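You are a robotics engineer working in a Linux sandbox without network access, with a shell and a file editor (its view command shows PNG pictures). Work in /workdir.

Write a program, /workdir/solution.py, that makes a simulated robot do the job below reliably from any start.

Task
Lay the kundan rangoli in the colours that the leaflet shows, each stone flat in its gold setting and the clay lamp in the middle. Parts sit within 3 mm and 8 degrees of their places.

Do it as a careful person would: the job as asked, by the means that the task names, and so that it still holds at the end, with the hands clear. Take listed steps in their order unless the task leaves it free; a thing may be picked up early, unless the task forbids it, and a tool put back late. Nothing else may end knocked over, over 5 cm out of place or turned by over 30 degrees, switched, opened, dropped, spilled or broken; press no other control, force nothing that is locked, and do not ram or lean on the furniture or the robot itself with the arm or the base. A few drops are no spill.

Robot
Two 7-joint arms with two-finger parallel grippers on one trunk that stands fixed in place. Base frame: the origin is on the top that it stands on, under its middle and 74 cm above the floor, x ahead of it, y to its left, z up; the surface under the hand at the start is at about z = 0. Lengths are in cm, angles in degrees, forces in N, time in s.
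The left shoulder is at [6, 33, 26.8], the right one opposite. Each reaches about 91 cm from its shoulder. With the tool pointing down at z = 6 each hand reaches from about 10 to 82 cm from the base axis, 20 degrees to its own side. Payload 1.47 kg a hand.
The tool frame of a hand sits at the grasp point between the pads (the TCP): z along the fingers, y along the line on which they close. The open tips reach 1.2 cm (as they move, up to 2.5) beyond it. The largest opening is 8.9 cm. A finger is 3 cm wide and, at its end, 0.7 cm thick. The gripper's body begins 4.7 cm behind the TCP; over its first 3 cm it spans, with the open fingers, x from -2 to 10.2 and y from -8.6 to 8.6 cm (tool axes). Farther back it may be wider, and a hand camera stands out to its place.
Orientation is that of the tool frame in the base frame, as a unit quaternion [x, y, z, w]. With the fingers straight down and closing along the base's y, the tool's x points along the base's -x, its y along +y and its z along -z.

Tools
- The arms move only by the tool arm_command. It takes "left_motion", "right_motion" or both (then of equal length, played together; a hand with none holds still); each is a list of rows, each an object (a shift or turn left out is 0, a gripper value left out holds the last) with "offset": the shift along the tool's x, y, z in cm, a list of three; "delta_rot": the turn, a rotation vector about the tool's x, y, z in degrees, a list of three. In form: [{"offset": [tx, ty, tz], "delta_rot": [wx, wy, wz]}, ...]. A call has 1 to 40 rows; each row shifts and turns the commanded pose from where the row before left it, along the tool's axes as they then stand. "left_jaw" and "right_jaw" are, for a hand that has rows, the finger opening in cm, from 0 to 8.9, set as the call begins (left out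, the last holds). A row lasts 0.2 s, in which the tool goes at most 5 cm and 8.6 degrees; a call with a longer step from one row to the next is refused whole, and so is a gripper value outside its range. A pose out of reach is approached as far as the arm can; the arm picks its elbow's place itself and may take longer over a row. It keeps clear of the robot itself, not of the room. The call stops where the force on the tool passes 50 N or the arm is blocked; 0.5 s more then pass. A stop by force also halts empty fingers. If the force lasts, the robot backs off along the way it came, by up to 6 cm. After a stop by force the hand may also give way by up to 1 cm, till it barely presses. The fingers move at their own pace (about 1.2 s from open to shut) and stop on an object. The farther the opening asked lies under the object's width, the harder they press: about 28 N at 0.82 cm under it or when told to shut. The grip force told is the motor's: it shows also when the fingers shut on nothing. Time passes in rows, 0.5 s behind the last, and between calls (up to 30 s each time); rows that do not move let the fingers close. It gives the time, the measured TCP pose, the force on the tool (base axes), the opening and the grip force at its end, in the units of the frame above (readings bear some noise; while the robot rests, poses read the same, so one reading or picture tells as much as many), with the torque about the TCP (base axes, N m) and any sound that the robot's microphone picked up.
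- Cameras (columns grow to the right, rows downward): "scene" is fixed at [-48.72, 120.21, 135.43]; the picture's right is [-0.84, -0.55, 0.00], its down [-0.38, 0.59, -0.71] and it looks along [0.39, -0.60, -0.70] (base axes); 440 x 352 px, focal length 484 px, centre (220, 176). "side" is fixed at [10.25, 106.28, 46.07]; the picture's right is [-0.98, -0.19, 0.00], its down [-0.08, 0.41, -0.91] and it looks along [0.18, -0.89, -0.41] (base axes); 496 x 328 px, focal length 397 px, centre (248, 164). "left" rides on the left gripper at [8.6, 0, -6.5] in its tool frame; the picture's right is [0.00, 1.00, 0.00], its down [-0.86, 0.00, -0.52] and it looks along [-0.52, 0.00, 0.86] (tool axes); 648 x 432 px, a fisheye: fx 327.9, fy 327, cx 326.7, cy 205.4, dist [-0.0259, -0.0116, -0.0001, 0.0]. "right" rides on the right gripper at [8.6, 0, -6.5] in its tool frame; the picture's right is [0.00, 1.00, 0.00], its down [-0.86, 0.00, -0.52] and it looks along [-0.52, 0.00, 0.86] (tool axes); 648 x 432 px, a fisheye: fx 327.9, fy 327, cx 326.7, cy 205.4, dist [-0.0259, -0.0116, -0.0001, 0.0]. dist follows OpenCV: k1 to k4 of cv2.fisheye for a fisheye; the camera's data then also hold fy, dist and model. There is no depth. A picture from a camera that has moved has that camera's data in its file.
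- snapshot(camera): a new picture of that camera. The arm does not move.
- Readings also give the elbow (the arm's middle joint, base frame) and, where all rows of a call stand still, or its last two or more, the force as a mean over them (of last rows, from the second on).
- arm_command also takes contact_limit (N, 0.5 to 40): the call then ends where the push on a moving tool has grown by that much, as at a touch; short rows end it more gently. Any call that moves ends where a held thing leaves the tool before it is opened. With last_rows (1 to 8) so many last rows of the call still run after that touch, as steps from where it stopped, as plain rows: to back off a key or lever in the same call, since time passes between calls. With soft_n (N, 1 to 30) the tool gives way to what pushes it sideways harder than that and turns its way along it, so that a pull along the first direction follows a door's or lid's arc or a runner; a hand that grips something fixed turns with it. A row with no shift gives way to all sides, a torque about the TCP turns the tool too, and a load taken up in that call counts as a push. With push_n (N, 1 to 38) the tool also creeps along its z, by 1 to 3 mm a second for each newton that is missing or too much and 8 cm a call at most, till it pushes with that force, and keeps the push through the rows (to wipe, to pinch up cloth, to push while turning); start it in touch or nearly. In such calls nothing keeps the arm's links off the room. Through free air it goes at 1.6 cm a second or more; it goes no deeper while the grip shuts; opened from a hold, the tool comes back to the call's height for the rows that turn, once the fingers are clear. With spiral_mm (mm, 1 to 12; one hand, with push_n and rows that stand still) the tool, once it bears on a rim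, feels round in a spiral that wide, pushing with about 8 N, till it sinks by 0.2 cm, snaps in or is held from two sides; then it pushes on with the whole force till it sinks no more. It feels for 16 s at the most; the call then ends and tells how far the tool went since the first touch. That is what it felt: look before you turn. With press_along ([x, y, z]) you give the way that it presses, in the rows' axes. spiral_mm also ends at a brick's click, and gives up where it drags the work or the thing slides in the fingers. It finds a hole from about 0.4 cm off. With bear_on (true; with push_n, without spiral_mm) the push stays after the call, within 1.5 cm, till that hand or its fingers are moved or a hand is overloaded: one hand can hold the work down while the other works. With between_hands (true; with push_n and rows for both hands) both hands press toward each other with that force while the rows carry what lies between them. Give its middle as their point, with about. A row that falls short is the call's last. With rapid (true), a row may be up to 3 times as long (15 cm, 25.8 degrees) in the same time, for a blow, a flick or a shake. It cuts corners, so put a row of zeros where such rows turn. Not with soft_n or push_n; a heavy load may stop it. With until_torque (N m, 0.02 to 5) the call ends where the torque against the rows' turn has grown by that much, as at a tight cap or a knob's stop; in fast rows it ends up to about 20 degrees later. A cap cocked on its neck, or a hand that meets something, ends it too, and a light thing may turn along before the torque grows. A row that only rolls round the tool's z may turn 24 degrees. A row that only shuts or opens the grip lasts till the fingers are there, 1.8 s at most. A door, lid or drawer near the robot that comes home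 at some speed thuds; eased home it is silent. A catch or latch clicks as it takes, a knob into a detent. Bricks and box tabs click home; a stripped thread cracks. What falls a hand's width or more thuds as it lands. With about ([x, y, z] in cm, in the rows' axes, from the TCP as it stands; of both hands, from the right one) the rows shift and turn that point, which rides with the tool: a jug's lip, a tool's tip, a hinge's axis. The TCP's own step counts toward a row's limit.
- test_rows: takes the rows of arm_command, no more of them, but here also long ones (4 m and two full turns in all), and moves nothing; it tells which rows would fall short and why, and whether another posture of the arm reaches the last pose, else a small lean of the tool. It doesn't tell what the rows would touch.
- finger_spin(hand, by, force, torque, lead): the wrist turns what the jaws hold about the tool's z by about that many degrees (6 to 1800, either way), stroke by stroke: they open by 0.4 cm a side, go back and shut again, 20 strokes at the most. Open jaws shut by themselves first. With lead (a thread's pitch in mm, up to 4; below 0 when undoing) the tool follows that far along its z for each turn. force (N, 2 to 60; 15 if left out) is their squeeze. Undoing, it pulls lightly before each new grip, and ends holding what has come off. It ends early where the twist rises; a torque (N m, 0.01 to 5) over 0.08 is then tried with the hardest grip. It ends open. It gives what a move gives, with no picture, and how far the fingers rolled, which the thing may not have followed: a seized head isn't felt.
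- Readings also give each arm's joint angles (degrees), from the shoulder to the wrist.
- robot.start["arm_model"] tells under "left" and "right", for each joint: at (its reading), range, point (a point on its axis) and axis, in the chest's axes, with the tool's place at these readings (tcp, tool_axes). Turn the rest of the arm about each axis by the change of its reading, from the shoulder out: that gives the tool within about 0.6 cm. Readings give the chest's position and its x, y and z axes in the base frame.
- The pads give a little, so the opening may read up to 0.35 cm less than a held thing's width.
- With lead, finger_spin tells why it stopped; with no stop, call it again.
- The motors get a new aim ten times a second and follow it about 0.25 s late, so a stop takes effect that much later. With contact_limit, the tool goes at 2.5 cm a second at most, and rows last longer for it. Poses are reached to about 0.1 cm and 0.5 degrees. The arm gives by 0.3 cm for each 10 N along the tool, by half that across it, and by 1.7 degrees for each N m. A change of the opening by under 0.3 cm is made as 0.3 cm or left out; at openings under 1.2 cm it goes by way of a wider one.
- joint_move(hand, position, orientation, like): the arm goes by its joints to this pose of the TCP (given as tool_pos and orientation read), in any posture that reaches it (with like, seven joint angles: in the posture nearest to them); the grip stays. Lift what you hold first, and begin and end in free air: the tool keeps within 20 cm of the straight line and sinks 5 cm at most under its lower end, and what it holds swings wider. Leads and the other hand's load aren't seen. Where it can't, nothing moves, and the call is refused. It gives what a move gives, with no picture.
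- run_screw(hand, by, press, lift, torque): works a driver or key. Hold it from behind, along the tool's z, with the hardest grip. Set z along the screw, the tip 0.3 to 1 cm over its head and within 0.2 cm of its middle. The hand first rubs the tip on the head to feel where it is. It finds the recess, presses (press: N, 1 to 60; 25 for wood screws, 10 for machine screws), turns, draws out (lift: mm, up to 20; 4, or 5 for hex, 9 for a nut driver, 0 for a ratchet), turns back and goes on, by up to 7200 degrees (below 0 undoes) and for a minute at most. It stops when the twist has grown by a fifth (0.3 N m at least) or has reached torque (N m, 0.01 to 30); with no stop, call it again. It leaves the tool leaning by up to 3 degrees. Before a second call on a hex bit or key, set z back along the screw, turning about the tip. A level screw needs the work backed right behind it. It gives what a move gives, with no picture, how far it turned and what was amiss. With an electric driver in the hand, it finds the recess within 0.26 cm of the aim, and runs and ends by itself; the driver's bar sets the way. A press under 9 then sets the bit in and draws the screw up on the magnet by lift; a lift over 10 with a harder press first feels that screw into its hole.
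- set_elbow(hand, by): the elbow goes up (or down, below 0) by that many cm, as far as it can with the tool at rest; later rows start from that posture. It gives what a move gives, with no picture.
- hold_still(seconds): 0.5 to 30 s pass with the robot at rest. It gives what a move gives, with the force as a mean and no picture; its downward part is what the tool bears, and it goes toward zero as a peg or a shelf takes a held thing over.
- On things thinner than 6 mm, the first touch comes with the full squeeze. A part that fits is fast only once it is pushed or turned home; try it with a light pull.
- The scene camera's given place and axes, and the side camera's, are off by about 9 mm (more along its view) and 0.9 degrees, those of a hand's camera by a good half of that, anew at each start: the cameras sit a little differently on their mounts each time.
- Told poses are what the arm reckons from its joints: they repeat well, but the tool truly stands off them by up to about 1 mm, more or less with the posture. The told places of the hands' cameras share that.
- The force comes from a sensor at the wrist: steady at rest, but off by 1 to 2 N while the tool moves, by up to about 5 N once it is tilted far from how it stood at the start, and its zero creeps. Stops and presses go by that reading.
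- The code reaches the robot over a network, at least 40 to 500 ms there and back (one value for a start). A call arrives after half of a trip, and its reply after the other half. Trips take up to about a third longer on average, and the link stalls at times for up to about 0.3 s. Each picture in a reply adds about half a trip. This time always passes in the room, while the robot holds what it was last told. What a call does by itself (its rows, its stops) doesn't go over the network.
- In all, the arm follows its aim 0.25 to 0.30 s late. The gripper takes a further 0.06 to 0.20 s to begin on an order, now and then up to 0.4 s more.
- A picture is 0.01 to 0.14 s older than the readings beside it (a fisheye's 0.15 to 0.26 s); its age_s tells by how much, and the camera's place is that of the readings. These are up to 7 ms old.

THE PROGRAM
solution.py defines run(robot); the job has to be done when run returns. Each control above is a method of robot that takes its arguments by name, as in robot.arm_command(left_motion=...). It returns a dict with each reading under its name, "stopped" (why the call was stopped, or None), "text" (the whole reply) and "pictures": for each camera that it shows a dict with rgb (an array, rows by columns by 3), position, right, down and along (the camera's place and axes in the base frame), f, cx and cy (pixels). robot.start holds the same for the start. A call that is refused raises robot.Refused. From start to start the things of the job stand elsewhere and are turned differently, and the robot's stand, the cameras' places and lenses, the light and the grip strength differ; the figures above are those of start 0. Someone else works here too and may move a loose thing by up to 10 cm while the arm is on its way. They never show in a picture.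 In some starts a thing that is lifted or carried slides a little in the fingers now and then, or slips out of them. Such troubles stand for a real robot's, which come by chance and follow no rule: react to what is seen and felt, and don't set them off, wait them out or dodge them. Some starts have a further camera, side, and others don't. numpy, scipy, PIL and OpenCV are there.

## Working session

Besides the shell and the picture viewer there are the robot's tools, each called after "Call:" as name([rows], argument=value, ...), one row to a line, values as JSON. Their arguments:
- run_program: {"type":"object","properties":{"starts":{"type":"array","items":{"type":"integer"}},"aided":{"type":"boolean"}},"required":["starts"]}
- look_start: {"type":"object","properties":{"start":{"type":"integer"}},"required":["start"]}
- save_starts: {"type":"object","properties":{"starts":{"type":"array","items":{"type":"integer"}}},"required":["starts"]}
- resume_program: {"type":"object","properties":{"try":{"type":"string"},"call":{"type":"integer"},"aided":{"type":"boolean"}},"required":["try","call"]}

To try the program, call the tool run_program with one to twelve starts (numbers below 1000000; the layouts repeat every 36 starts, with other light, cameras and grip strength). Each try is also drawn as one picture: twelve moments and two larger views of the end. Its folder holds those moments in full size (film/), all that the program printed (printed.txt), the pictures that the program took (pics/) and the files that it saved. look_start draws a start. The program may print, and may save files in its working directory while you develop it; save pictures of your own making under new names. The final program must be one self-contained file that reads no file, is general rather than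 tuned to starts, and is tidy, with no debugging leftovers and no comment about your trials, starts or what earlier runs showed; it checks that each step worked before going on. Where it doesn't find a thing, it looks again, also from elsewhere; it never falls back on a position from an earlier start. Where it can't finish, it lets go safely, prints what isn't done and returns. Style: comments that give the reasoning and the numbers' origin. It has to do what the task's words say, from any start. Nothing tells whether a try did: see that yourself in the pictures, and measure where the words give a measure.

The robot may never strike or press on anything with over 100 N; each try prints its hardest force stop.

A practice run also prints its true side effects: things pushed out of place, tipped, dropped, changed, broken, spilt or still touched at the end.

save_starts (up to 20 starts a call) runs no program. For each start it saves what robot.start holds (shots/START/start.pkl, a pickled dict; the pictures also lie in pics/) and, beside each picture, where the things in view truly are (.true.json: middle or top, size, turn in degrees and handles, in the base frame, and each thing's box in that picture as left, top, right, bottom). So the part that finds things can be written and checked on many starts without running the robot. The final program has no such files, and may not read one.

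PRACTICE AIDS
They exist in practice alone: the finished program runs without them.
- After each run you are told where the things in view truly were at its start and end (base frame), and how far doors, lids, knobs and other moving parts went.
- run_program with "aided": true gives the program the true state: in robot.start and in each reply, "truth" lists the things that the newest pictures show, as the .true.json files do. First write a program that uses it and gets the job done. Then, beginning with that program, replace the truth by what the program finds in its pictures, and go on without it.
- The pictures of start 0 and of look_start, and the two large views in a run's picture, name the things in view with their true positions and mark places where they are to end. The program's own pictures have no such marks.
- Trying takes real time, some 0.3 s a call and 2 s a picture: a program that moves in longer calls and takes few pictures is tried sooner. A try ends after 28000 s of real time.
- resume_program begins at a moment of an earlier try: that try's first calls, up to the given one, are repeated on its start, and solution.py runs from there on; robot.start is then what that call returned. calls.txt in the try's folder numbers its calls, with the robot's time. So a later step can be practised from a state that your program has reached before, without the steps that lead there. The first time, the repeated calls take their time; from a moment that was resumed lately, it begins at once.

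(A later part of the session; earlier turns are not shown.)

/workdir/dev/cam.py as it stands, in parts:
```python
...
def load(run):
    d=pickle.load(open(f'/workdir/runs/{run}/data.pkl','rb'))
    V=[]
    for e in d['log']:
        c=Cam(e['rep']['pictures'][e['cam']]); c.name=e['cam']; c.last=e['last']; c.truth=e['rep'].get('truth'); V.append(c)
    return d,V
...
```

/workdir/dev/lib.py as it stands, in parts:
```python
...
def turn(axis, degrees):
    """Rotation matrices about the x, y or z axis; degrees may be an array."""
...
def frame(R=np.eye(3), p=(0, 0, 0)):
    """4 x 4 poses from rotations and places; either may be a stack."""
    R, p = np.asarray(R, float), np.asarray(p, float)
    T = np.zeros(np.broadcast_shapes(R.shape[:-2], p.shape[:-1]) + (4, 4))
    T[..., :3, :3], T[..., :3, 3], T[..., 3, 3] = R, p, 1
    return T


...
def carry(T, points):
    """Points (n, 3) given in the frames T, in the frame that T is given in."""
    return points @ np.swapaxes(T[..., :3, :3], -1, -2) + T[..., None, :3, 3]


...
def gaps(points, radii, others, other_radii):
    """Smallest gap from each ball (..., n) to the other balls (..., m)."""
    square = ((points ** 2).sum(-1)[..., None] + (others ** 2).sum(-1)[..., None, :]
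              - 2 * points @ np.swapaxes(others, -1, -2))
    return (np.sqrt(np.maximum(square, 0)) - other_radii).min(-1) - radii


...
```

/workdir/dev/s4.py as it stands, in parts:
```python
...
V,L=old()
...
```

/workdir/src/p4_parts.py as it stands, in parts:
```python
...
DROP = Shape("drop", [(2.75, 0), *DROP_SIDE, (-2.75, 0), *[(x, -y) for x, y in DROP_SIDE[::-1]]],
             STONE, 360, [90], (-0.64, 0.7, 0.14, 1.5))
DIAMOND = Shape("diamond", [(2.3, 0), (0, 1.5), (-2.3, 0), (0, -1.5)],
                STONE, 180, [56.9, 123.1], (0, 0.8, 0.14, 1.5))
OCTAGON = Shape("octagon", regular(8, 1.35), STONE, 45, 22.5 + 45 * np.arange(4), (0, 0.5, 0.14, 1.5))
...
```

```bash
cd /workdir/dev && cat s2.py s3.py s4.py s5.py; python3 -c "
import pickle; L=pickle.load(open('/workdir/tmp/layouts.pkl','rb')); print(type(L),len(L)); print(L[24] if not isinstance(L,dict) else L[24])" | cut -c1-1500
```

```text
from dv import *
from scipy.optimize import least_squares
V,L=old(); L['left'].grey=np.array([1.22,1,.78]); L['right'].grey=np.array([1.23,.99,.77]); ims=[]
def mk(tag,p):
    if tag=='lamp': return Shape('lamp',regular(36,1.),((0,p[0]),(p[1],p[2]),(p[3],p[4])),10,[90])
    tiers=((0,1),(p[0],1),(p[1],p[2]),(p[3],0.48)); q=p[4:]
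    if tag=='oct2': return Shape('o',regular(8,q[0]),tiers,45,[])
    if tag=='dia': return Shape('d',[(q[0],0),(0,q[1]),(-q[0],0),(0,-q[1])],tiers,180,[])
    side=[(q[1],q[2]),(q[3],q[4]),(q[5],q[6]),(q[7],q[8])]; s=Shape('dr',[(q[0],0),*side,(-q[0],0),*[(x,-y) for x,y in side[::-1]]],tiers,360,[])
    s.corners[20:30,0]+=q[9]*(1-p[2]); s.corners[30:,0]+=q[9]*.52; return s
def edges(v,sh,T,n):
    C=sh.corners; e=inverse(T)[:3]@np.r_[v.eye,1]; nt=len(C)//n; out=[]
    def vis(t,i):
        if t<0: return e[2]<0
        if t>=nt-1: return e[2]>C[-1,2]
        a,b,c=C[t*n+i%n],C[t*n+(i+1)%n],C[(t+1)*n+i%n]; return np.cross(b-a,c-a)@(e-a)>0
    for t in range(nt):
        for i in range(n):
            f=vis(t-1,i),vis(t,i)
            if any(f): out.append((t*n+i,t*n+(i+1)%n,all(f)))
            if t<nt-1:
                f=vis(t,i-1),vis(t,i)
                if any(f): out.append((t*n+i,(t+1)*n+i,all(f)))
    return out
import lib
for tag,X,t,p,n in (('drop',[37.3,37.1,1.9],'green',[1.4,1.67,.78,1.87,2.75,1.57,1.05,.12,1.65,-1.42,1.65,-2.45,.95,0],10),('oct2',[46.2,43.7,1.9],'yellow',[1.4,1.67,.78,1.87,1.35],8),('dia',[50.1,52.1,1.9],'blue',[1.4,1.67,.78,1.87,2.3,1.5],4),('lamp',[31.1,-15.7,2.1],'clay',[2.1,1.7,2.55,2.4,2.6],36)):
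    W=[v for v in V if v.tag==tag]; p=np.array(p,float); T0=frame(turn('z',{'drop':-171.5,'oct2':-38,'dia':-91,'lamp':0}[tag]),np.array(X)*[1,1,0]+[.1,.05,.95]); m=len(p); x=np.r_[p,np.zeros(4+3*len(W))]
    def Tof(x,i): return shifted(T0@frame(turn('z',x[m+3]*10)),x[m:m+3]+x[m+4+3*i:m+7+3*i])
    for reach in (5,4,3,2.5,2,2,1.5):
        sh=mk(tag,x[:m]); M=[]
        for i,v in enumerate(W):
            T=Tof(x,i); P=carry(T,sh.corners); px=v.project(P); c=v.project(centre_of(sh,T)); rows=[]
            for a,b,inner in edges(v,sh,T,n):
                if tag=='lamp' and (inner or abs(a-b)==n or (36<=a<72 and P[a,2]<0)): continue
                k=int(np.linalg.norm(px[a]-px[b])/3+.5)
                rows+=[(a,b,(j+.5)/k,inner) for j in range(k)]
            r=np.array(rows); a,b=r[:,0].astype(int),r[:,1].astype(int); u=r[:,2:3]; inner=r[:,3]>0
            q=v.project(P[a]*(1-u)+P[b]*u); nn=unit(px[b]-px[a])[:,::-1]*[1,-1]; nn*=np.sign(((q-c)*nn).sum(1))[:,None]
            o,cl=edge_offsets(v,t,q,nn,max(reach,2))
            tt=np.arange(-reach-1,reach+1.01,.25); ln=q[:,None]+tt[:,None]*nn[:,None]; lum=np.log(sum(v.sample(ln+k*nn[:,None,::-1]*[1,-1]) for k in (-1,0,1)).sum(-1)+30)
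            g=np.abs(lum[:,6:]-lum[:,:-6]); j=g.argmax(1); gi=g.max(1); oi=tt[3:-3][j]; ci=np.clip((gi-.02)/.06,0,1)*(j>0)*(j<g.shape[1]-1)*(reach<2.7)
            o=np.where(inner,oi,o); cl=np.where(inner,ci,cl); M.append((v,a,b,u,nn,(q*nn).sum(1)+o,cl,inner))
        def res(x):
            sh=mk(tag,x[:m]); r=[]
            for i,(v,a,b,u,nn,f,cl,_) in enumerate(M):
                P=carry(Tof(x,i),sh.corners); r.append(((v.project(P[a]*(1-u)+P[b]*u)*nn).sum(1)-f)*cl)
            return np.concatenate(r),np.r_[x[m+4:]/.05,(x[:m]-p)*np.where((np.arange(m)==4)&(tag!='lamp'),1000,5)]
        x=solve(res,x,4,soft=reach/4)[0]
    print(tag,np.round(x[:m],3).tolist(),x[m:m+4],'med',np.median(np.abs(res(x)[0][res(x)[0]!=0])).round(2)); print(x[m+4:].reshape(-1,3).T)
    sh=mk(tag,x[:m])
    for i,v in enumerate(W[:6]):
        T=Tof(x,i); c=v.project(centre_of(sh,T)); h=(sh.radius+.4)*328/np.linalg.norm(centre_of(sh,T)-v.eye); k=130/h; g=np.linspace(-h,h,260)
        im=cv2.remap(v.picture['rgb'],(np.stack(np.meshgrid(g,g),-1)+c).astype(np.float32),None,cv2.INTER_CUBIC); im=(255*(im/255.)**.75).astype(np.uint8); px=v.project(carry(T,sh.corners))
        for a,b,_ in edges(v,sh,T,n):
            for e in (a,b): cv2.circle(im,tuple(((px[e]-c+h)*k*16).astype(int)),18,(255,0,255),-1,cv2.LINE_AA,4)
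        ims.append(im)
save('a.png',grid(ims,6))
from dv import *
import json,glob
ims=[]
for f in sorted(glob.glob('/workdir/shots/*/pics/000_*.true.json')):
    if 'scene' in f or 'side' in f: continue
    for t in json.load(open(f))['things']:
        l,u,r,b=t.get('box',[0,0,0,0])
        if t['tilt']>60 and l>5 and u>0 and r<640 and b<300:
            im=cv2.imread(f.replace('.true.json','.png'))[...,::-1]; c=((l+r)/2,(u+b)/2); p=cv2.getRectSubPix(np.ascontiguousarray(im),(60,60),c); ims.append(cv2.resize(p,(240,240),interpolation=cv2.INTER_CUBIC)); print(f[15:],t['name'],t['centre'],t['size'],t['yaw'],t['tilt'],t['foot_top_z'])
save('b.png',grid(ims,6))
from dv import *
import time
V,L=old()
for h in HANDS:
    print(h,'old',L[h].fix); L[h].fix=np.zeros(10); L[h].grey=np.ones(3); W=[View(v.picture,L[h]) for v in V if v.tag=='plate' and v.hand==h]; t=time.time()
    P=find_plate(W[0]); print('rough',pp(LAMP,P),time.time()-t); L[h].grey=mat_colour(W[0],P); print(L[h].grey); W=[View(v.picture,L[h]) for v in W]
    print([len(matched_dots(v,P,2.5)[0]) for v in W])
    P=calibrate(W,P); print(P[:3,3],pp(LAMP,P),L[h].fix,time.time()-t,[len(matched_dots(v,P,.6)[0]) for v in W])
    for v in W: print((plate_in_view(v,P)-P)[:3,3],end=' ')
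    print()
V=[(View(v.picture,L[v.hand]),v.tag) for v in V]; room=Room(P); print(room.mat,room.right_wall,room.front_wall); t=time.time(); measure_room([v for v,g in V if g=='plate'],room); print(np.array(room.mat),room.right_wall,room.front_wall,time.time()-t)
t=time.time()
for v,g in V[:8]:
    r=read_leaflet(v,room.leaflet_foot); print(r and (r[0],''.join(c[0] for c in r[1].values())),end='; ')
print(time.time()-t)
for i in (1,7,8,31,36): t=time.time(); print(i,[(a,p.round(1).tolist()[:2]) for a,p,d in sightings(V[i][0],room)],round(time.time()-t,2))
for tag,X,t in (('drop',[37.3,37.1,1.9],'green'),('oct2',[46.2,43.7,1.9],'yellow'),('dia',[50.1,52.1,1.9],'blue'),('lamp',[31.1,-15.7,2.1],'clay')):
    W=[v for v,g in V if g==tag]
    for pair in ((0,1),(1,2),(0,4),(2,3)):
        t0=time.time(); T,flat,s=lying_pose([W[i] for i in pair],t,np.array(X)+.5,room); print(tag,pair,pp(SHAPE_OF[t],T),flat,round(s,2),round(time.time()-t0,2))
from dv import *
ims=[]
for s,px,py in ((5,29.5,2),(8,34.5,-3),(12,34.5,7),(16,34.5,-3),(26,34.5,-13),(13,34.5,12)):
    st=pickle.load(open(f'/workdir/shots/{s}/start.pkl','rb')); L=Lens(); L.grey=np.array([1.2,1,.8]); v=View(st['pictures']['left'],L); foot=np.array([px+18.4,py])
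    r=read_leaflet(v,foot); print(s,r and (r[0],''.join(c[0] for c in r[1].values())))
    if r: foot=r[0]
    g=np.linspace(8,-8,320); xy=np.stack(np.meshgrid(g,g,indexing='ij'),-1); im=(v.sample(v.project(on_leaflet(foot,xy)))*1.4).clip(0,255).astype(np.uint8)
    cv2.circle(im,(160,160),int(5.15*20),(0,255,255))
    for sh,rad,D in STEPS[1:]:
        for d in D: p=rad*turn('z',d)[:2,0]*5.15/14.5; cv2.circle(im,(int(160-p[1]*20),int(160-p[0]*20)),2,(255,255,255))
    ims.append(im)
save('a.png',grid(ims,3))
<class 'dict'> 36
[{'name': 'drop stone', 'centre': [24.9, -32.5, 1.9], 'size': [5.5, 3.3, 2.0], 'yaw': 102.0, 'tilt': 0, 'foot_top_z': [0.9, 2.9], 'box': [59, 4, 105, 51]}, {'name': 'drop stone', 'centre': [47.9, 10.2, 1.9], 'size': [5.5, 3.3, 2.0], 'yaw': 131.0, 'tilt': 0, 'foot_top_z': [0.9, 2.9], 'box': [420, 173, 461, 208]}, {'name': 'drop stone', 'centre': [10.2, -54.1, 1.0], 'size': [5.5, 3.3, 2.0], 'yaw': -29.0, 'tilt': 0, 'foot_top_z': [0.0, 2.0]}, {'name': 'drop stone', 'centre': [23.1, 17.2, 1.9], 'size': [5.5, 3.3, 2.0], 'yaw': 2.0, 'tilt': 0, 'foot_top_z': [0.9, 2.9], 'box': [493, -38, 545, 24]}, {'name': 'drop stone', 'centre': [33.2, 36.1, 1.0], 'size': [5.5, 3.3, 2.0], 'yaw': 145.0, 'tilt': 0, 'foot_top_z': [0.0, 2.0], 'box': [587, 77, 623, 122]}, {'name': 'drop stone', 'centre': [13.5, 2.1, 1.0], 'size': [5.5, 3.3, 2.0], 'yaw': -50.0, 'tilt': 0, 'foot_top_z': [0.0, 2.0], 'box': [356, -125, 414, -87]}, {'name': 'diamond stone', 'centre': [48.4, -49.5, 1.9], 'size': [4.6, 3.0, 2.0], 'yaw': -94.0, 'tilt': 0, 'foot_top_z': [0.9, 2.9], 'box': [35, 187, 55, 209]}, {'name': 'diamond stone', 'centre': [41.5, -50.2, 1.9], 'size': [4.6, 3.0, 2.0], 'yaw': 126.0, 'tilt': 0, 'foot_top_z': [0.9, 2.9], 'box': [22, 149, 39, 172]}, {'name': 'diamond stone', 'centre':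 [45.3, -43.1, 1.9], 'size': [4.6, 3.0, 2.0], 'yaw': -75.0, 'tilt': 0, 'foot_top_z': [0.9, 2.9], 'box': [52, 168, 71, 191]}, {'name': 'diamond stone', 'centre': [42.2, 34.1, 1.0], 'size': [4.6, 3.0, 2.0], 'yaw': -84.0, 'tilt': 0, '
```

```bash
cd /workdir && grep -n -B4 -A1 "stands on the rim" runs/008_start7/log.txt runs/008_start0/log.txt 2>/dev/null | cut -d: -f2- | sed 's/.*log.txt-//' | cut -c1-210 | head -80
```

```text
201-[ 233  397]     arm_command right at [34.72  0.66  5.73] w 3.27 F [-0.2, 1.0, 0.0]   
202-[ 234  397]   held 234  d [0.1  0.01 0.  ] score 0.69 world [34.64 -0.04  3.71] tilt 0.2 yaw -90.0 TRUE slide(tool) [0.05 0.05 0.12] yaw -90.0 tilt 0
203-[ 234  397]   plate 234 (array([-0.05, -0.02,  0.06]), array([ 0.16, -0.01,  0.01]))
stopped in row 11 (right hand): the force on the tool change  
205:[ 235  400]   !! SETBACK the red drop stands on the rim
206-[ 235  400]   put aside
--
236-[ 268  470]     arm_command right at [34.72  0.67  5.8 ] w 3.27 F [-0.3, 1.0, 0.3]   
237-[ 269  470]   held 269  d [0.06 0.01 0.  ] score 0.65 world [34.64 -0.06  3.75] tilt 0.0 yaw -90.0 TRUE slide(tool) [-0.    0.05  0.15] yaw -90.0 tilt 0
238-[ 269  470]   plate 269 (array([-0.05, -0.04,  0.04]), array([ 0.14, -0.01,  0.05]))
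stopped in row 11 (right hand): the force on the tool change  
240:[ 270  473]   !! SETBACK the red drop stands on the rim
241-[ 270  473]   put aside
--
509-[ 579 1088]     arm_command left at [34.47 19.34  5.89] w 2.49 F [0.6, -0.2, -0.6]   
510-[ 580 1088]   held 580  d [ 0.01  0.01 -0.  ] score 0.66 world [34.56 19.29  3.8 ] tilt 0.3 yaw -90.0 
511-[ 580 1088]   plate 580 (array([-0.03, -0.06,  0.05]), array([-0.04,  0.04, -0.08]))
stopped in row 10 (left hand): the force on the tool changed  
513:[ 581 1091]   !! SETBACK the pink octagon stands on the rim
514-[ 581 1091]   put aside
--
526-[ 598 1128]     arm_command left at [45.13 13.19  5.74] w 2.49 F [0.8, -0.1, -0.8]   
527-[ 599 1128]   held 599  d [ 0.06 -0.01  0.  ] score 0.58 world [45.15 13.19  3.76] tilt 0.2 yaw -60.3 TRUE slide(tool) [-0.05  0.01  0.16] yaw -105.0 tilt 0
528-[ 599 1128]   plate 599 (array([-0.08,  0.03,  0.07]), array([ 0.06,  0.02, -0.04]))
stopped in row 10 (left hand): the force on the tool changed  
530:[ 600 1131]   !! SETBACK the yellow octagon stands on the rim
531-[ 600 1131]   put aside
--
1137-[1272 2384]     arm_command right at [34.53 -5.34  5.93] w 2.49 F [0.0, 1.4, -0.9]   
1138-[1273 2384]   held 1273  d [0.06 0.02 0.  ] score 0.68 world [34.58 -5.37  3.72] tilt 0.3 yaw 0.2 
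1139-[1273 2384]   plate 1273 (array([0.04, 0.02, 0.11]), array([ 0.23, -0.03, -0.  ]))
stopped in row 11 (right hand): the force on the tool change  
1141:[1274 2387]   !! SETBACK the yellow octagon stands on the rim
1142-[1274 2387]   put aside
```

```bash
cd /workdir && python3 - <<'E'
import re
for f in ('runs/008_start7/log.txt','runs/008_start0/log.txt'):
    t=open(f).read().replace('\r',' ').replace('\nstopped',' stopped')
    L=t.split('\n')
    for i,l in enumerate(L):
        if '  plate ' in l and 'arm_command' in L[i+1] and 'STOP' in L[i+1] and ' held ' in L[i-1]:
            print(re.sub(r'\s+',' ',L[i-1][12:])[:150]); print('      ',re.sub(r'\s+',' ',l[12:]).replace('array',''),'|',re.sub(r'\s+',' ',L[i+1][26:]).split('STOP')[0], 'RIM' if 'rim' in L[i+2] else '')
E
grep -m1 -A6 "stopped in row 11" runs/008_start7/calls.txt | cut -c1-600
```

```text
 held 106 d [0.07 0.01 0.01] score 0.73 world [40.56 10.43 3.8 ] tilt 0.2 yaw 30.2 TRUE slide(tool) [0.11 0.1 0.1 ] yaw 30.0 tilt 1
        plate 106 (([-0.02, -0.05, 0.05]), ([-0.04, -0.01, -0.02])) | d right at [40.13 10.17 5.23] w 3.27 F [0.2, 0.5, 0.4]  
 held 153 d [ 0.03 0.01 -0. ] score 0.59 world [34.44 13.69 3.8 ] tilt 0.2 yaw 90.0 TRUE slide(tool) [ 0.02 -0.05 0. ] yaw 90.0 tilt 0
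        plate 153 (([-0.14, -0.05, 0.06]), ([-0.04, 0.13, -0.04])) | d left at [34.48 12.94 4.95] w 3.33 F [0.0, 0.0, 0.4]  
 held 169 d [-0.01 0.01 0. ] score 0.61 world [28.46 3.67 3.82] tilt 0.1 yaw -150.1 TRUE slide(tool) [0.04 0. 0.12] yaw -150.0 tilt 0
        plate 169 (([-0.05, -0. , 0.07]), ([ 0.04, 0.07, -0.05])) | d left at [29.03 3.8 4.78] w 3.27 F [0.4, 0.0, 0.5]  
 held 234 d [0.1 0.01 0. ] score 0.69 world [34.64 -0.04 3.71] tilt 0.2 yaw -90.0 TRUE slide(tool) [0.05 0.05 0.12] yaw -90.0 tilt 0
        plate 234 (([-0.05, -0.02, 0.06]), ([ 0.16, -0.01, 0.01])) | d right at [34.6 0.71 5.16] w 3.27 F [0.3, 0.4, 0.4]  RIM
 held 253 d [ 0.02 0.02 -0. ] score 0.69 world [28.63 10.46 3.89] tilt 0.6 yaw 149.6 TRUE slide(tool) [-0.11 0.05 0.09] yaw 150.0 tilt 1
        plate 253 (([ 0.02, -0.01, 0.02]), ([0.2 , 0.08, 0.02])) | d right at [29.13 10.14 4.95] w 3.27 F [0.0, 0.7, 0.8]  
 held 269 d [0.06 0.01 0. ] score 0.65 world [34.64 -0.06 3.75] tilt 0.0 yaw -90.0 TRUE slide(tool) [-0. 0.05 0.15] yaw -90.0 tilt 0
        plate 269 (([-0.05, -0.04, 0.04]), ([ 0.14, -0.01, 0.05])) | d right at [34.58 0.73 5.18] w 3.27 F [0.1, 0.2, -0.1]  RIM
 held 288 d [0.06 0.01 0. ] score 0.70 world [34.49 0.14 3.75] tilt 0.1 yaw -90.2 TRUE slide(tool) [0. 0.1 0.06] yaw -90.0 tilt 0
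        plate 288 (([-0.02, -0. , 0.07]), ([ 0.15, -0.01, 0.02])) | d right at [34.63 0.73 5.13] w 3.33 F [0.3, 0.7, -0.1]  
 held 393 d [0.04 0.04 0. ] score 0.62 world [39.84 16.3 3.94] tilt 0.2 yaw 60.0 TRUE slide(tool) [0. 0.02 0.24] yaw 60.0 tilt 0
        plate 393 (([-0.1 , 0.01, 0.07]), ([ 0.06, 0.05, -0.05])) | d left at [39.82 16.3 4.95] w 2.52 F [0.7, -0.2, 0.0]  
 held 415 d [ 0.06 0.02 -0. ] score 0.60 world [45.11 7.03 3.81] tilt 0.2 yaw 179.9 TRUE slide(tool) [-0.14 -0.03 0.11] yaw 180.0 tilt 0
        plate 415 (([-0.18, 0.03, 0.09]), ([-0.03, 0.14, -0.04])) | d left at [45.11 6.93 4.99] w 2.52 F [0.6, -0.5, -0.6]  
 held 442 d [ 0.02 0.01 -0. ] score 0.70 world [23.9 7.05 3.77] tilt 0.3 yaw -0.2 TRUE slide(tool) [ 0.08 -0.09 0.06] yaw 180.0 tilt 1
        plate 442 (([0.02, 0.01, 0.02]), ([0. , 0.14, 0.04])) | d right at [23.85 6.98 4.87] w 2.52 F [0.2, 0.9, 0.0]  
 held 467 d [ 0.02 0.01 -0. ] score 0.52 world [29.21 -2.37 3.76] tilt 0.2 yaw -120.1 TRUE slide(tool) [-0.01 -0.1 0.05] yaw 60.0 tilt 0
        plate 467 (([0.01, 0.01, 0.07]), ([0.12, 0.22, 0.04])) | d right at [29.23 -2.26 4.84] w 2.52 F [0.5, 1.0, 0.0]  
 held 499 d [0. 0.02 0. ] score 0.76 world [29.36 16.2 3.8 ] tilt 0.5 yaw 119.5 TRUE slide(tool) [-0.15 0.09 0.1 ] yaw 120.0 tilt 0
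        plate 499 (([ 0.04, -0.02, 0.04]), ([0.23, 0.07, 0.07])) | d right at [29.29 16.22 4.84] w 2.52 F [0.4, 0.9, -0.2]  
 held 542 d [0.03 0. 0. ] score 0.76 world [39.8 -2.31 3.82] tilt 0.2 yaw -60.3 TRUE slide(tool) [-0.04 0.01 0.15] yaw 120.0 tilt 0
        plate 542 (([-0.11, -0.05, 0.06]), ([-0.12, 0.08, -0.08])) | d left at [39.81 -2.27 5.27] w 2.52 F [0.2, -0.1, 0.1]  
 held 564 d [ 0.07 -0.02 -0. ] score 0.55 world [23.79 0.71 3.83] tilt 0.5 yaw -105.1 TRUE slide(tool) [ 0.07 -0.03 0.03] yaw 30.0 tilt 0
        plate 564 (([-0.08, -0.03, 0.01]), ([-0.03, 0.19, 0.04])) | d left at [23.83 0.9 4.89] w 2.49 F [0.6, 0.0, 0.2]  
 held 580 d [ 0.01 0.01 -0. ] score 0.66 world [34.56 19.29 3.8 ] tilt 0.3 yaw -90.0 
        plate 580 (([-0.03, -0.06, 0.05]), ([-0.04, 0.04, -0.08])) | d left at [34.5 19.32 5.26] w 2.49 F [0.5, -0.5, -0.9]  RIM
 held 599 d [ 0.06 -0.01 0. ] score 0.58 world [45.15 13.19 3.76] tilt 0.2 yaw -60.3 TRUE slide(tool) [-0.05 0.01 0.16] yaw -105.0 tilt 0
        plate 599 (([-0.08, 0.03, 0.07]), ([ 0.06, 0.02, -0.04])) | d left at [45.19 13.19 5.18] w 2.49 F [0.3, 0.1, -0.2]  RIM
 held 619 d [ 0.03 -0.01 -0. ] score 0.58 world [45.04 13.23 3.75] tilt 0.1 yaw -149.9 TRUE slide(tool) [-0.12 -0.06 0.05] yaw 120.0 tilt 0
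        plate 619 (([-0.17, 0.04, 0.07]), ([ 0.07, 0.16, -0.03])) | d left at [45.19 13.21 4.85] w 2.49 F [0.8, -0.3, -0.5]  
 held 640 d [ 0.03 0. -0. ] score 0.57 world [23.82 13.1 3.89] tilt 0.1 yaw 104.8 TRUE slide(tool) [-0.03 -0.08 0.09] yaw 105.0 tilt 0
        plate 640 (([ 0.03, -0.01, 0.07]), ([0.07, 0.19, 0.01])) | d right at [23.95 13.2 4.83] w 2.49 F [0.0, 1.2, 0.0]  
 held 700 d [-0.01 0.06 -0. ] score 0.63 world [45.28 0.87 3.8 ] tilt 0.4 yaw -30.1 TRUE slide(tool) [-0. -0.12 0.1 ] yaw -30.0 tilt 0
        plate 700 (([ 0.01, -0.06, 0.09]), ([0.1 , 0.19, 0.05])) | d right at [45.21 0.83 5.02] w 2.49 F [1.0, 0.6, -0.1]  
 held 714 d [-0.01 0.01 -0. ] score 0.60 world [24.01 13.07 8.43] tilt 0.2 yaw 15.1 
        plate 714 (([ 0.01, 0. , -0.01]), ([0.01, 0.23, 0.02])) | d right at [24. 13.2 6.72] w 2.52 F [0.6, 0.5, 0.1]  
 held 744 d [ 0.02 0.01 -0. ] score 0.62 world [34.46 19.27 3.8 ] tilt 0.1 yaw -45.3 
        plate 744 (([-0.13, -0.03, 0.09]), ([-0.04, 0.07, -0.07])) | d left at [34.54 19.27 4.95] w 2.49 F [0.7, -0.4, -0.1]  
 held 767 d [-0.06 0. 0. ] score 0.69 world [23.78 13.25 8.38] tilt 0.1 yaw -119.8 
        plate 767 (([0.01, 0.04, 0.01]), ([0.16, 0.02, 0.06])) | d right at [23.94 13.23 6.78] w 2.49 F [1.0, 0.7, 0.6]  
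 held 796 d [-0.02 0.01 0. ] score 0.78 world [23.97 13.1 8.4 ] tilt 0.0 yaw 14.9 
        plate 796 (([0.03, 0.02, 0.01]), ([0.15, 0.01, 0.07])) | d right at [23.89 13.2 6.8 ] w 2.49 F [0.8, 0.6, 0.4]  
 held 818 d [-0.03 0.02 -0. ] score 0.70 world [23.88 13.19 3.82] tilt 0.2 yaw 14.7 TRUE slide(tool) [-0.03 0. 0.02] yaw 103.0 tilt 0
        plate 818 (([-0.08, -0.05, 0.04]), ([ 0.02, 0.15, -0.04])) | d left at [23.84 13.08 5.05] w 2.52 F [0.7, -0.1, -0.2]  
 held 835 d [-0.01 0.02 -0. ] score 0.68 world [34.6 -5.46 3.75] tilt 0.1 yaw -0.1 
        plate 835 (([0.04, 0. , 0.11]), ([ 0.22, -0.02, -0. ])) | d right at [34.58 -5.27 5.12] w 2.49 F [0.7, 0.5, -0.5]  
 held 1188 d [ 0.01 -0.01 -0. ] score 0.55 world [34.38 19.24 3.75] tilt 0.0 yaw 44.9 
        plate 1188 (([-0.16, -0.04, 0.07]), ([-0.01, 0.17, -0.02])) | d left at [34.49 19.29 4.9 ] w 2.49 F [1.1, 0.0, -0.3]  
 held 1206 d [ 0.07 -0.01 -0. ] score 0.57 world [45.06 13.23 3.86] tilt 0.1 yaw -104.9 TRUE slide(tool) [-0.08 0.04 0.05] yaw -14.0 tilt 0
        plate 1206 (([-0.15, 0.02, 0.08]), ([ 0.08, 0.14, -0.01])) | d left at [45.16 13.16 4.81] w 2.52 F [0.1, 0.1, -0.4]  
 held 1273 d [0.06 0.02 0. ] score 0.68 world [34.58 -5.37 3.72] tilt 0.3 yaw 0.2 
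        plate 1273 (([0.04, 0.02, 0.11]), ([ 0.23, -0.03, -0. ])) | d right at [34.56 -5.22 5.45] w 2.49 F [0.5, 0.9, -0.8]  RIM
 held 1292 d [ 0.05 0.01 -0. ] score 0.68 world [34.53 -5.38 3.73] tilt 0.2 yaw 0.1 
        plate 1292 (([-0. , 0.01, 0.1 ]), ([ 0.24, -0.01, 0. ])) | d right at [34.6 -5.33 5.18] w 2.49 F [0.1, 0.8, -1.0]  
```

```bash
cd /workdir && grep -n -E "SETBACK|== handle" runs/008_start7/log.txt | cut -c1-130 | awk -F'] ' '{print $1"] "$2 $3}' | head -120; grep -c "left the" runs/008_start7/log.txt
```

```text
25:[  46   81] == handle clay lamp [ 25.85 -16.44   2.05setbacks 0 seen 4 True
27:[  48   84]   !! SETBACK the clay lamp is no longer where it was
30:[  50   86] == handle clay lamp [ 25.69 -16.8    2.05setbacks 0 seen 1 True
32:[  52   88]   !! SETBACK the clay lamp is no longer where it was
35:[  54   89] == handle clay lamp [ 25.69 -16.79   2.05setbacks 0 seen 1 True
37:[  56   91]   !! SETBACK the clay lamp is no longer where it was
40:[  58   93] == handle clay lamp [ 25.64 -16.77   2.05setbacks 0 seen 1 True
42:[  62   98]   !! SETBACK the clay lamp is no longer where it was
48:[  66  103] == handle clay lamp [ 25.6  -16.     2.05setbacks 0 seen 1 True
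50:[  68  105]   !! SETBACK the clay lamp is no longer where it was
57:[  74  112] == handle clay lamp [ 25.61 -15.95   2.05setbacks 0 seen 1 True
59:[  76  114]   !! SETBACK the clay lamp is no longer where it was
66:[  82  120] == handle clay lamp [ 25.61 -15.97   2.05setbacks 0 seen 1 True
68:[  84  123]   !! SETBACK the clay lamp is no longer where it was
75:[  90  129] == handle clay lamp [ 25.66 -15.99   2.05setbacks 0 seen 1 True
77:[  92  132]   !! SETBACK the clay lamp is no longer where it was
78:[  92  132] == handle red drop [12.68  1.03  1.  setbacks 0 seen 16 True
98:[ 109  164] == handle yellow octagon [36.    2.72  2.86setbacks 0 seen 1 False
102:[ 117  178]   !! SETBACK what was taken for a yellow octagon does not fit one
103:[ 117  178] == handle yellow octagon [30.94  3.19  2.86setbacks 0 seen 1 False
106:[ 123  188]   !! SETBACK the yellow octagon is no longer where it was
107:[ 123  188] == handle yellow octagon [27.66  7.25  2.86setbacks 0 seen 1 False
112:[ 132  207]   !! SETBACK what was taken for a yellow octagon does not fit one
113:[ 132  207] == handle yellow octagon [31.35 11.19  2.86setbacks 0 seen 1 False
117:[ 140  220]   !! SETBACK what was taken for a yellow octagon does not fit one
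118:[ 140  220] == handle green drop [27.91 42.66  1.9 setbacks 0 seen 3 True
134:[ 156  251] == handle green drop [48.42 46.42  1.9 setbacks 0 seen 6 True
150:[ 172  280] == handle green drop [38.7  51.18  1.  setbacks 0 seen 8 True
153:[ 176  286]   !! SETBACK no free grasp on the green drop
154:[ 176  286] == handle green drop [37.88 49.9   0.94setbacks 1 seen 10 True
162:[ 186  306]   !! SETBACK the arm did not arrive: stopped (left hand): the held thing left the tool; the commanded pose is now 
164:[ 186  306]   !! SETBACK the green drop is not in the fingers
166:[ 190  309] == handle green drop [48.21 38.36  1.9 setbacks 0 seen 2 True
177:[ 204  340] == handle green drop [25.63 26.58  4.57setbacks 0 seen 5 True
181:[ 208  348]   !! SETBACK no free grasp on the green drop
182:[ 208  348] == handle green drop [23.4  24.74  1.91setbacks 0 seen 2 True
184:[ 212  356]   !! SETBACK no free grasp on the green drop
185:[ 212  356] == handle green drop [23.4  24.74  1.91setbacks 1 seen 6 True
187:[ 216  364]   !! SETBACK no free grasp on the green drop
188:[ 216  364] == handle green drop [23.37 24.72  1.91setbacks 1 seen 3 True
190:[ 220  371]   !! SETBACK no free grasp on the green drop
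191:[ 220  371] == handle red drop [ 50.45 -22.08   1.9 setbacks 0 seen 6 True
205:[ 235  400]   !! SETBACK the red drop stands on the rim
209:[ 240  414] == handle red drop [ 39.21 -40.     1.  setbacks 0 seen 12 True
226:[ 256  445] == handle red drop [ 45.47 -11.78   1.98setbacks 1 seen 9 True
240:[ 270  473]   !! SETBACK the red drop stands on the rim
244:[ 275  485] == handle red drop [ 45.37 -11.68   1.98setbacks 2 seen 12 True
262:[ 291  518] == handle green drop [23.39 24.7   1.9 setbacks 2 seen 4 True
264:[ 296  529]   !! SETBACK no free grasp on the green drop
265:[ 296  529] == handle green drop [23.4  24.71  1.9 setbacks 2 seen 12 True
267:[ 300  536]   !! SETBACK no free grasp on the green drop
268:[ 300  536] == handle green drop [23.38 24.72  1.9 setbacks 3 seen 13 True
270:[ 304  544]   !! SETBACK no free grasp on the green drop
271:[ 304  544] == handle green drop [23.38 24.72  1.9 setbacks 3 seen 5 True
273:[ 308  551]   !! SETBACK no free grasp on the green drop
274:[ 308  551] == handle green drop [23.39 24.7   1.89setbacks 4 seen 15 True
276:[ 312  559]   !! SETBACK no free grasp on the green drop
277:[ 312  559] == handle green drop [23.38 24.71  1.89setbacks 4 seen 8 True
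279:[ 316  566]   !! SETBACK no free grasp on the green drop
280:[ 316  566] == handle green drop [23.38 24.71  1.9 setbacks 5 seen 10 True
282:[ 320  573]   !! SETBACK no free grasp on the green drop
283:[ 320  573] == handle green drop [23.38 24.71  1.89setbacks 5 seen 16 True
285:[ 324  581]   !! SETBACK no free grasp on the green drop
286:[ 324  581] == handle green drop [23.37 24.71  1.89setbacks 6 seen 12 True
288:[ 328  588]   !! SETBACK no free grasp on the green drop
289:[ 328  588] == handle green drop [23.37 24.7   1.89setbacks 6 seen 18 True
291:[ 332  596]   !! SETBACK no free grasp on the green drop
292:[ 332  596] == handle green drop [23.4  24.71  1.9 setbacks 7 seen 18 True
294:[ 336  603]   !! SETBACK no free grasp on the green drop
295:[ 336  603] == handle green drop [23.37 24.7   1.89setbacks 7 seen 16 True
297:[ 340  611]   !! SETBACK no free grasp on the green drop
298:[ 340  611] == handle green drop [23.4  24.71  1.91setbacks 8 seen 16 True
300:[ 344  618]   !! SETBACK no free grasp on the green drop
301:[ 344  618] == handle green drop [23.39 24.71  1.89setbacks 8 seen 23 True
303:[ 348  626]   !! SETBACK no free grasp on the green drop
304:[ 348  626] == handle green drop [23.38 24.7   1.91setbacks 9 seen 17 True
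306:[ 352  633]   !! SETBACK no free grasp on the green drop
307:[ 352  633] == handle green drop [23.37 24.7   1.9 setbacks 9 seen 25 True
309:[ 356  641]   !! SETBACK no free grasp on the green drop
310:[ 356  641] == handle green drop [23.37 24.7   1.91setbacks 10 seen 21 True
312:[ 360  648]   !! SETBACK no free grasp on the green drop
313:[ 360  648] == handle green drop [23.37 24.71  1.9 setbacks 10 seen 27 True
315:[ 364  656]   !! SETBACK no free grasp on the green drop
316:[ 364  656] == handle green drop [23.37 24.7   1.89setbacks 11 seen 21 True
318:[ 368  664]   !! SETBACK no free grasp on the green drop
319:[ 368  664] == handle green drop [23.37 24.7   1.9 setbacks 11 seen 30 True
321:[ 372  671]   !! SETBACK no free grasp on the green drop
322:[ 372  671] == handle green drop [23.37 24.69  1.89setbacks 12 seen 22 True
324:[ 376  679]   !! SETBACK no free grasp on the green drop
325:[ 376  679] == handle green drop [23.36 24.71  1.89setbacks 12 seen 34 True
327:[ 380  686]   !! SETBACK no free grasp on the green drop
328:[ 380  686] == handle blue diamond [45.79 31.24  1.95setbacks 0 seen 68 True
345:[ 396  720] == handle orange diamond [20.63 35.6   1.9 setbacks 0 seen 38 True
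364:[ 418  762] == handle blue diamond [-11.26   5.59   1.  setbacks 0 seen 4 True
369:[ 423  781]   !! SETBACK the blue diamond is no longer where it was
370:[ 423  781] == handle blue diamond [-7.56 -3.05  1.  setbacks 0 seen 1 True
372:[ 425  784]   !! SETBACK the blue diamond is no longer where it was
373:[ 425  784] == handle blue diamond [ 9.76 -8.45  1.  setbacks 0 seen 32 True
391:[ 445  827] == handle blue diamond [ 16.53 -29.16   1.  setbacks 0 seen 28 True
397:[ 453  847]   !! SETBACK the fingers did not get down to the blue diamond
398:[ 454  848] == handle orange diamond [ 31.63 -40.97   1.  setbacks 0 seen 15 True
414:[ 470  878] == handle orange diamond [ 49.03 -29.59   1.92setbacks 0 seen 18 True
423:[ 480  901]   !! SETBACK the arm did not arrive: stopped (right hand): the held thing left the tool; the commanded pose is now
425:[ 480  901]   !! SETBACK the orange diamond is not in the fingers
427:[ 484  905] == handle orange diamond [ 50.67 -23.87   1.9 setbacks 0 seen 2 True
448:[ 507  950] == handle blue diamond [ 16.36 -29.16   1.07setbacks 1 seen 35 True
455:[ 517  972]   !! SETBACK the fingers did not get down to the blue diamond
456:[ 518  974] == handle blue diamond [ 16.42 -29.16   1.13setbacks 2 seen 38 True
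462:[ 527  987]   !! SETBACK the fingers did not get down to the blue diamond
463:[ 528  989] == handle blue diamond [ 16.42 -29.17   1.13setbacks 3 seen 41 True
481:[ 545 1024] == handle pink octagon [15.32 24.56  1.  setbacks 0 seen 76 True
500:[ 567 1065] == handle pink octagon [33.92 35.95  1.9 setbacks 0 seen 75 True
513:[ 581 1091]   !! SETBACK the pink octagon stands on the rim
517:[ 586 1105] == handle yellow octagon [31.49 54.04  0.95setbacks 0 seen 19 True
530:[ 600 1131]   !! SETBACK the yellow octagon stands on the rim
533:[ 602 1135]   !! SETBACK the yellow octagon is not in the fingers
536:[ 606 1139] == handle yellow octagon [46.11 31.87  1.9 setbacks 0 seen 2 True
556:[ 626 1179] == handle yellow octagon [ 36.55 -13.01   1.9 setbacks 0 seen 54 True
576:[ 652 1228]   !! SETBACK what was taken for a yellow octagon does not fit one
577:[ 652 1228] == handle yellow octagon [ 16.78 -19.24   1.  setbacks 0 seen 51 True
5
```

```bash
cd /workdir && grep -n -B3 -A3 "left the" runs/008_start7/log.txt | cut -c1-250 | head -70
```

```text
158-[ 183  299]     arm_command left at [38.89 50.77  3.4 ] w 4.2 F [0.4, -0.1, 0.3]   
159-[ 184  299]   refit 184 [37.91 49.98  1.01] tilt 0.1 yaw -138.3 TRUE d=[-0.09 -0.02  0.01] yaw -138.0 tilt 0
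160-[ 185  303]     arm_command left at [38.82 50.88 10.82] w 3.27 F [0.6, -0.2, -0.2]   
161:[ 186  306]     joint_move left at [46.45 32.58 12.26] w 2.4 F [0.6, -0.9, 0.2] STOP:stopped (left hand): the held thing left the tool; the comma ['stopped (left hand): the held thing left the tool; the commanded pose is now the measured one'] OF
162:[ 186  306]   !! SETBACK the arm did not arrive: stopped (left hand): the held thing left the tool; the commanded pose is now the measured one
163-[ 186  306]   put aside
164-[ 186  306]   !! SETBACK the green drop is not in the fingers
165-[ 188  307]   new part green drop [48.34 38.78  1.9 ] 27
--
419-[ 477  896]     arm_command right at [ 49.01 -29.68   3.9 ] w 3.51 F [0.0, 1.0, -0.4]   
420-[ 478  896]   refit 478 [ 48.99 -29.72   2.  ] tilt 0.1 yaw 76.5 TRUE d=[-0.01 -0.12  0.1 ] yaw 76.0 tilt 0
421-[ 479  899]     arm_command right at [ 48.99 -29.67  10.34] w 2.52 F [-0.1, 0.6, -0.5]   
422:[ 480  901]     joint_move right at [ 49.1  -16.23  10.63] w 1.65 F [-3.6, 15.5, -0.1] STOP:stopped (right hand): the held thing left the tool; the comm ['stopped (right hand): the held thing left the tool; the commanded pose is now the measured 
423:[ 480  901]   !! SETBACK the arm did not arrive: stopped (right hand): the held thing left the tool; the commanded pose is now the measured one
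424-[ 480  901]   put aside
425-[ 480  901]   !! SETBACK the orange diamond is not in the fingers
426-[ 482  903]   new part orange diamond [ 50.67 -23.87   1.9 ] 24
--
529-[ 600 1131]     arm_command left at [45.19 13.19  5.18] w 2.49 F [0.3, 0.1, -0.2] STOP:stopped in row 10 (left hand): the force on the tool changed  
530-[ 600 1131]   !! SETBACK the yellow octagon stands on the rim
531-[ 600 1131]   put aside
532:[ 602 1135]     joint_move left at [45.6  34.33 10.46] w 1.59 F [0.4, -0.2, -0.9] STOP:stopped (left hand): the held thing left the tool; the comma ['stopped (left hand): the held thing left the tool; the commanded pose is now the measured one'] 
533-[ 602 1135]   !! SETBACK the yellow octagon is not in the fingers
534-[ 603 1136]     joint_move left at [49.12 34.49 18.53] w 1.59 F [0.9, -0.2, -1.0]   OFF 8
535-[ 604 1136]   new part yellow octagon [46.11 31.87  1.9 ] 26
```

```bash
cd /workdir && sed -n 478,483p runs/008_start7/calls.txt | cut -c1-300; tail -5 runs/008_start7/printed.txt | cut -c1-300; grep -n "left the" runs/008_start7/log.txt | tail -2 | cut -c1-200; sed -n 414,430p runs/008_start7/log.txt | cut -c1-200;  sed -n 150,161p runs/008_start7/log.txt | cut -c1-200
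```

```text
478 903.4 s joint_move
479 903.6 s snapshot
480 905.4 s joint_move
481 905.6 s snapshot
482 908.3 s joint_move
483 908.6 s snapshot
Not done: the pink octagon at 330 degrees
Not done: the yellow octagon at 30 degrees
Not done: the yellow octagon at 150 degrees
Not done: the yellow octagon at 270 degrees
laid 11 real 3038
423:[ 480  901]   !! SETBACK the arm did not arrive: stopped (right hand): the held thing left the tool; the commanded pose is now the measured one
532:[ 602 1135]     joint_move left at [45.6  34.33 10.46] w 1.59 F [0.4, -0.2, -0.9] STOP:stopped (left hand): the held thing left the tool; the comma ['stopped (left hand): the held thing left the t
[ 470  878] == handle orange diamond [ 49.03 -29.59   1.92] setbacks 0 seen 18 True
[ 474  886]   lying orange [472, 474] [ 49.01 -29.68   1.92] tilt 0.1 yaw 75.8 True score 0.84 cpu 0.2 TRUE d=[ 0.01 -0.08  0.02] yaw 76.0 tilt 0
[ 474  886]   lying pink [472, 474] [ 41.36 -31.54   1.93] tilt 0.0 yaw -1.4 True score 0.88 cpu 0.2 TRUE d=[-0.04 -0.04  0.03] yaw -4.0 tilt 0
[ 474  886]   grasp right straight tool [ 49.01 -29.68   3.98] tilt 0 open 3.6 cost 13 q [  1.   4.   4. 135.  -0.  41. 142.] cpu 0.1
[ 476  892]   refit 476 [ 49.02 -29.68   1.94] tilt 0.1 yaw 76.5 TRUE d=[ 0.02 -0.08  0.04] yaw 76.0 tilt 0
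[ 477  896]     arm_command right at [ 49.01 -29.68   3.9 ] w 3.51 F [0.0, 1.0, -0.4]   
[ 478  896]   refit 478 [ 48.99 -29.72   2.  ] tilt 0.1 yaw 76.5 TRUE d=[-0.01 -0.12  0.1 ] yaw 76.0 tilt 0
[ 479  899]     arm_command right at [ 48.99 -29.67  10.34] w 2.52 F [-0.1, 0.6, -0.5]   
[ 480  901]     joint_move right at [ 49.1  -16.23  10.63] w 1.65 F [-3.6, 15.5, -0.1] STOP:stopped (right hand): the held thing left the tool; the comm ['stopped (right hand): the held thing left the
[ 480  901]   !! SETBACK the arm did not arrive: stopped (right hand): the held thing left the tool; the commanded pose is now the measured one
[ 480  901]   put aside
[ 480  901]   !! SETBACK the orange diamond is not in the fingers
[ 482  903]   new part orange diamond [ 50.67 -23.87   1.9 ] 24
[ 484  905] == handle orange diamond [ 50.67 -23.87   1.9 ] setbacks 0 seen 2 True
[ 488  912]   lying orange [486, 488] [ 50.9  -24.44   2.44] tilt 43.9 yaw 68.1 False score 0.35 cpu 0.1 TRUE d=[ 0.3  -0.54  0.54] yaw 79.0 tilt 0
[ 490  917]   gone clay lamp [ 25.59 -16.03   2.05]
[ 490  917]   lying orange [486, 488, 490] [ 50.68 -24.     1.93] tilt 0.1 yaw 78.3 True score 0.75 cpu 0.3 TRUE d=[ 0.08 -0.1   0.03] yaw 79.0 tilt 0
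[ 172  280] == handle green drop [38.7  51.18  1.  ] setbacks 0 seen 8 True
[ 176  286]   lying green [174, 176] [37.88 49.9   0.94] tilt 0.0 yaw -137.7 True score 0.71 cpu 0.5 TRUE d=[-0.12 -0.1  -0.06] yaw -138.0 tilt 0
[ 176  286]   lying yellow [174, 176] [31.49 54.04  0.95] tilt 0.1 yaw 21.1 True score 0.73 cpu 0.2 TRUE d=[-0.11  0.04 -0.05] yaw -25.0 tilt 0
[ 176  286]   !! SETBACK no free grasp on the green drop
[ 176  286] == handle green drop [37.88 49.9   0.94] setbacks 1 seen 10 True
[ 180  292]   lying green [178, 180] [37.87 49.98  0.99] tilt 0.0 yaw -138.3 True score 0.76 cpu 0.4 TRUE d=[-0.13 -0.02 -0.01] yaw -138.0 tilt 0
[ 180  292]   grasp left straight tool [38.9  50.89  3.35] tilt 16 open 4.4 cost 44 q [  6.   6. -36. 132.   7.  59.   6.] cpu 0.1
[ 182  295]   refit 182 [37.89 49.97  1.  ] tilt 0.0 yaw -138.3 TRUE d=[-0.11 -0.03 -0.  ] yaw -138.0 tilt 0
[ 183  299]     arm_command left at [38.89 50.77  3.4 ] w 4.2 F [0.4, -0.1, 0.3]   
[ 184  299]   refit 184 [37.91 49.98  1.01] tilt 0.1 yaw -138.3 TRUE d=[-0.09 -0.02  0.01] yaw -138.0 tilt 0
[ 185  303]     arm_command left at [38.82 50.88 10.82] w 3.27 F [0.6, -0.2, -0.2]   
[ 186  306]     joint_move left at [46.45 32.58 12.26] w 2.4 F [0.6, -0.9, 0.2] STOP:stopped (left hand): the held thing left the tool; the comma ['stopped (left hand): the held thing left the tool; t
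```

```bash
cd /workdir/dev && cat > l1.py <<'E'
from dv import *
L=pickle.load(open('/workdir/tmp/layouts.pkl','rb'))
SH={'drop':DROP,'diam':DIAMOND,'octa':OCTAGON}
for s,th in L.items():
    P=[]
    for t in th:
        sh=SH.get(t['name'][:4])
        if sh is None: continue
        T=frame(turn('z',t['yaw']),np.array(t['centre'])-[0,0,1]); P.append((t,sh,T))
    out=[]
    for i,(t,sh,T) in enumerate(P):
        for u,s2,U in P[:i]:
            if np.linalg.norm(T[:2,3]-U[:2,3])<8:
                a=carry(T,sh.skin); b=carry(U,s2.skin); g=gaps(a[:,:2],0,b[:,:2],0).min()
                if g<1.6: out.append('%s-%s %.1f%s'%(sh.name[:3],s2.name[:3],g,'t' if max(t['tilt'],u['tilt'])>5 else ''))
    print(s,out,[(t['name'][:3],t['tilt']) for t in th if t['tilt']>5])
E
python3 l1.py
```

```text
0 [] [('dro', 21), ('dia', 30)]
1 [] [('dro', 12), ('dro', 12)]
2 [] [('dro', 14)]
3 [] [('dia', 26), ('oct', 90)]
4 [] [('dia', 90)]
5 [] [('dro', 30), ('oct', 34)]
6 [] [('dro', 21), ('dia', 22), ('dia', 24)]
7 [] []
8 [] [('dia', 25), ('oct', 90)]
9 [] [('dia', 90)]
10 [] [('dro', 21), ('dia', 18)]
11 [] [('dia', 90), ('oct', 90)]
12 [] [('dia', 90), ('dia', 27), ('oct', 90)]
13 [] [('dro', 16), ('dro', 23), ('dia', 90)]
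14 [] []
15 [] [('dro', 19), ('oct', 31), ('oct', 28)]
16 [] [('dia', 90), ('oct', 30), ('oct', 39)]
17 [] [('oct', 35)]
18 [] [('dro', 14), ('dia', 26)]
19 [] [('dia', 22)]
20 [] []
21 [] [('dro', 14), ('dro', 16), ('oct', 90)]
22 [] [('dro', 15), ('dro', 19), ('dia', 16)]
23 [] [('dro', 22), ('dia', 90)]
24 [] [('dia', 19)]
25 [] []
26 [] [('dia', 27), ('dia', 31)]
27 [] [('dia', 15), ('oct', 29)]
28 [] []
29 [] [('oct', 180)]
30 [] [('dro', 11), ('dia', 28), ('dia', 24)]
31 [] [('dro', 15), ('dia', 29)]
32 [] [('dro', 26), ('oct', 28)]
33 [] [('dro', 13)]
34 [] [('dro', 20), ('dia', 17), ('oct', 90)]
35 [] [('dro', 14)]
```

```bash
cd /workdir/dev && sed -i 's/if g<1.6/if g<3.2/' l1.py && python3 l1.py | cut -d']' -f1 | awk 'length>6'
```

```text
0 ['dia-dro 2.4t', 'oct-dia 2.9'
1 ['oct-dro 2.8'
6 ['dro-dro 2.7t', 'oct-dia 3.0'
7 ['dia-dro 2.7'
9 ['dia-dia 2.7t'
11 ['dro-dro 2.6'
21 ['dro-dro 2.9'
22 ['oct-dia 2.2'
23 ['dia-dia 2.8', 'oct-dia 1.7'
25 ['dia-dro 2.9'
27 ['dia-dro 3.0'
28 ['oct-dro 2.3', 'oct-dro 2.3', 'oct-dro 3.1'
30 ['oct-dia 2.6t'
31 ['dro-dro 3.2', 'oct-dia 3.1'
32 ['oct-dro 3.0t', 'oct-dia 2.4'
34 ['dia-dro 3.0'
35 ['dro-dro 2.9', 'oct-dro 2.7'
```

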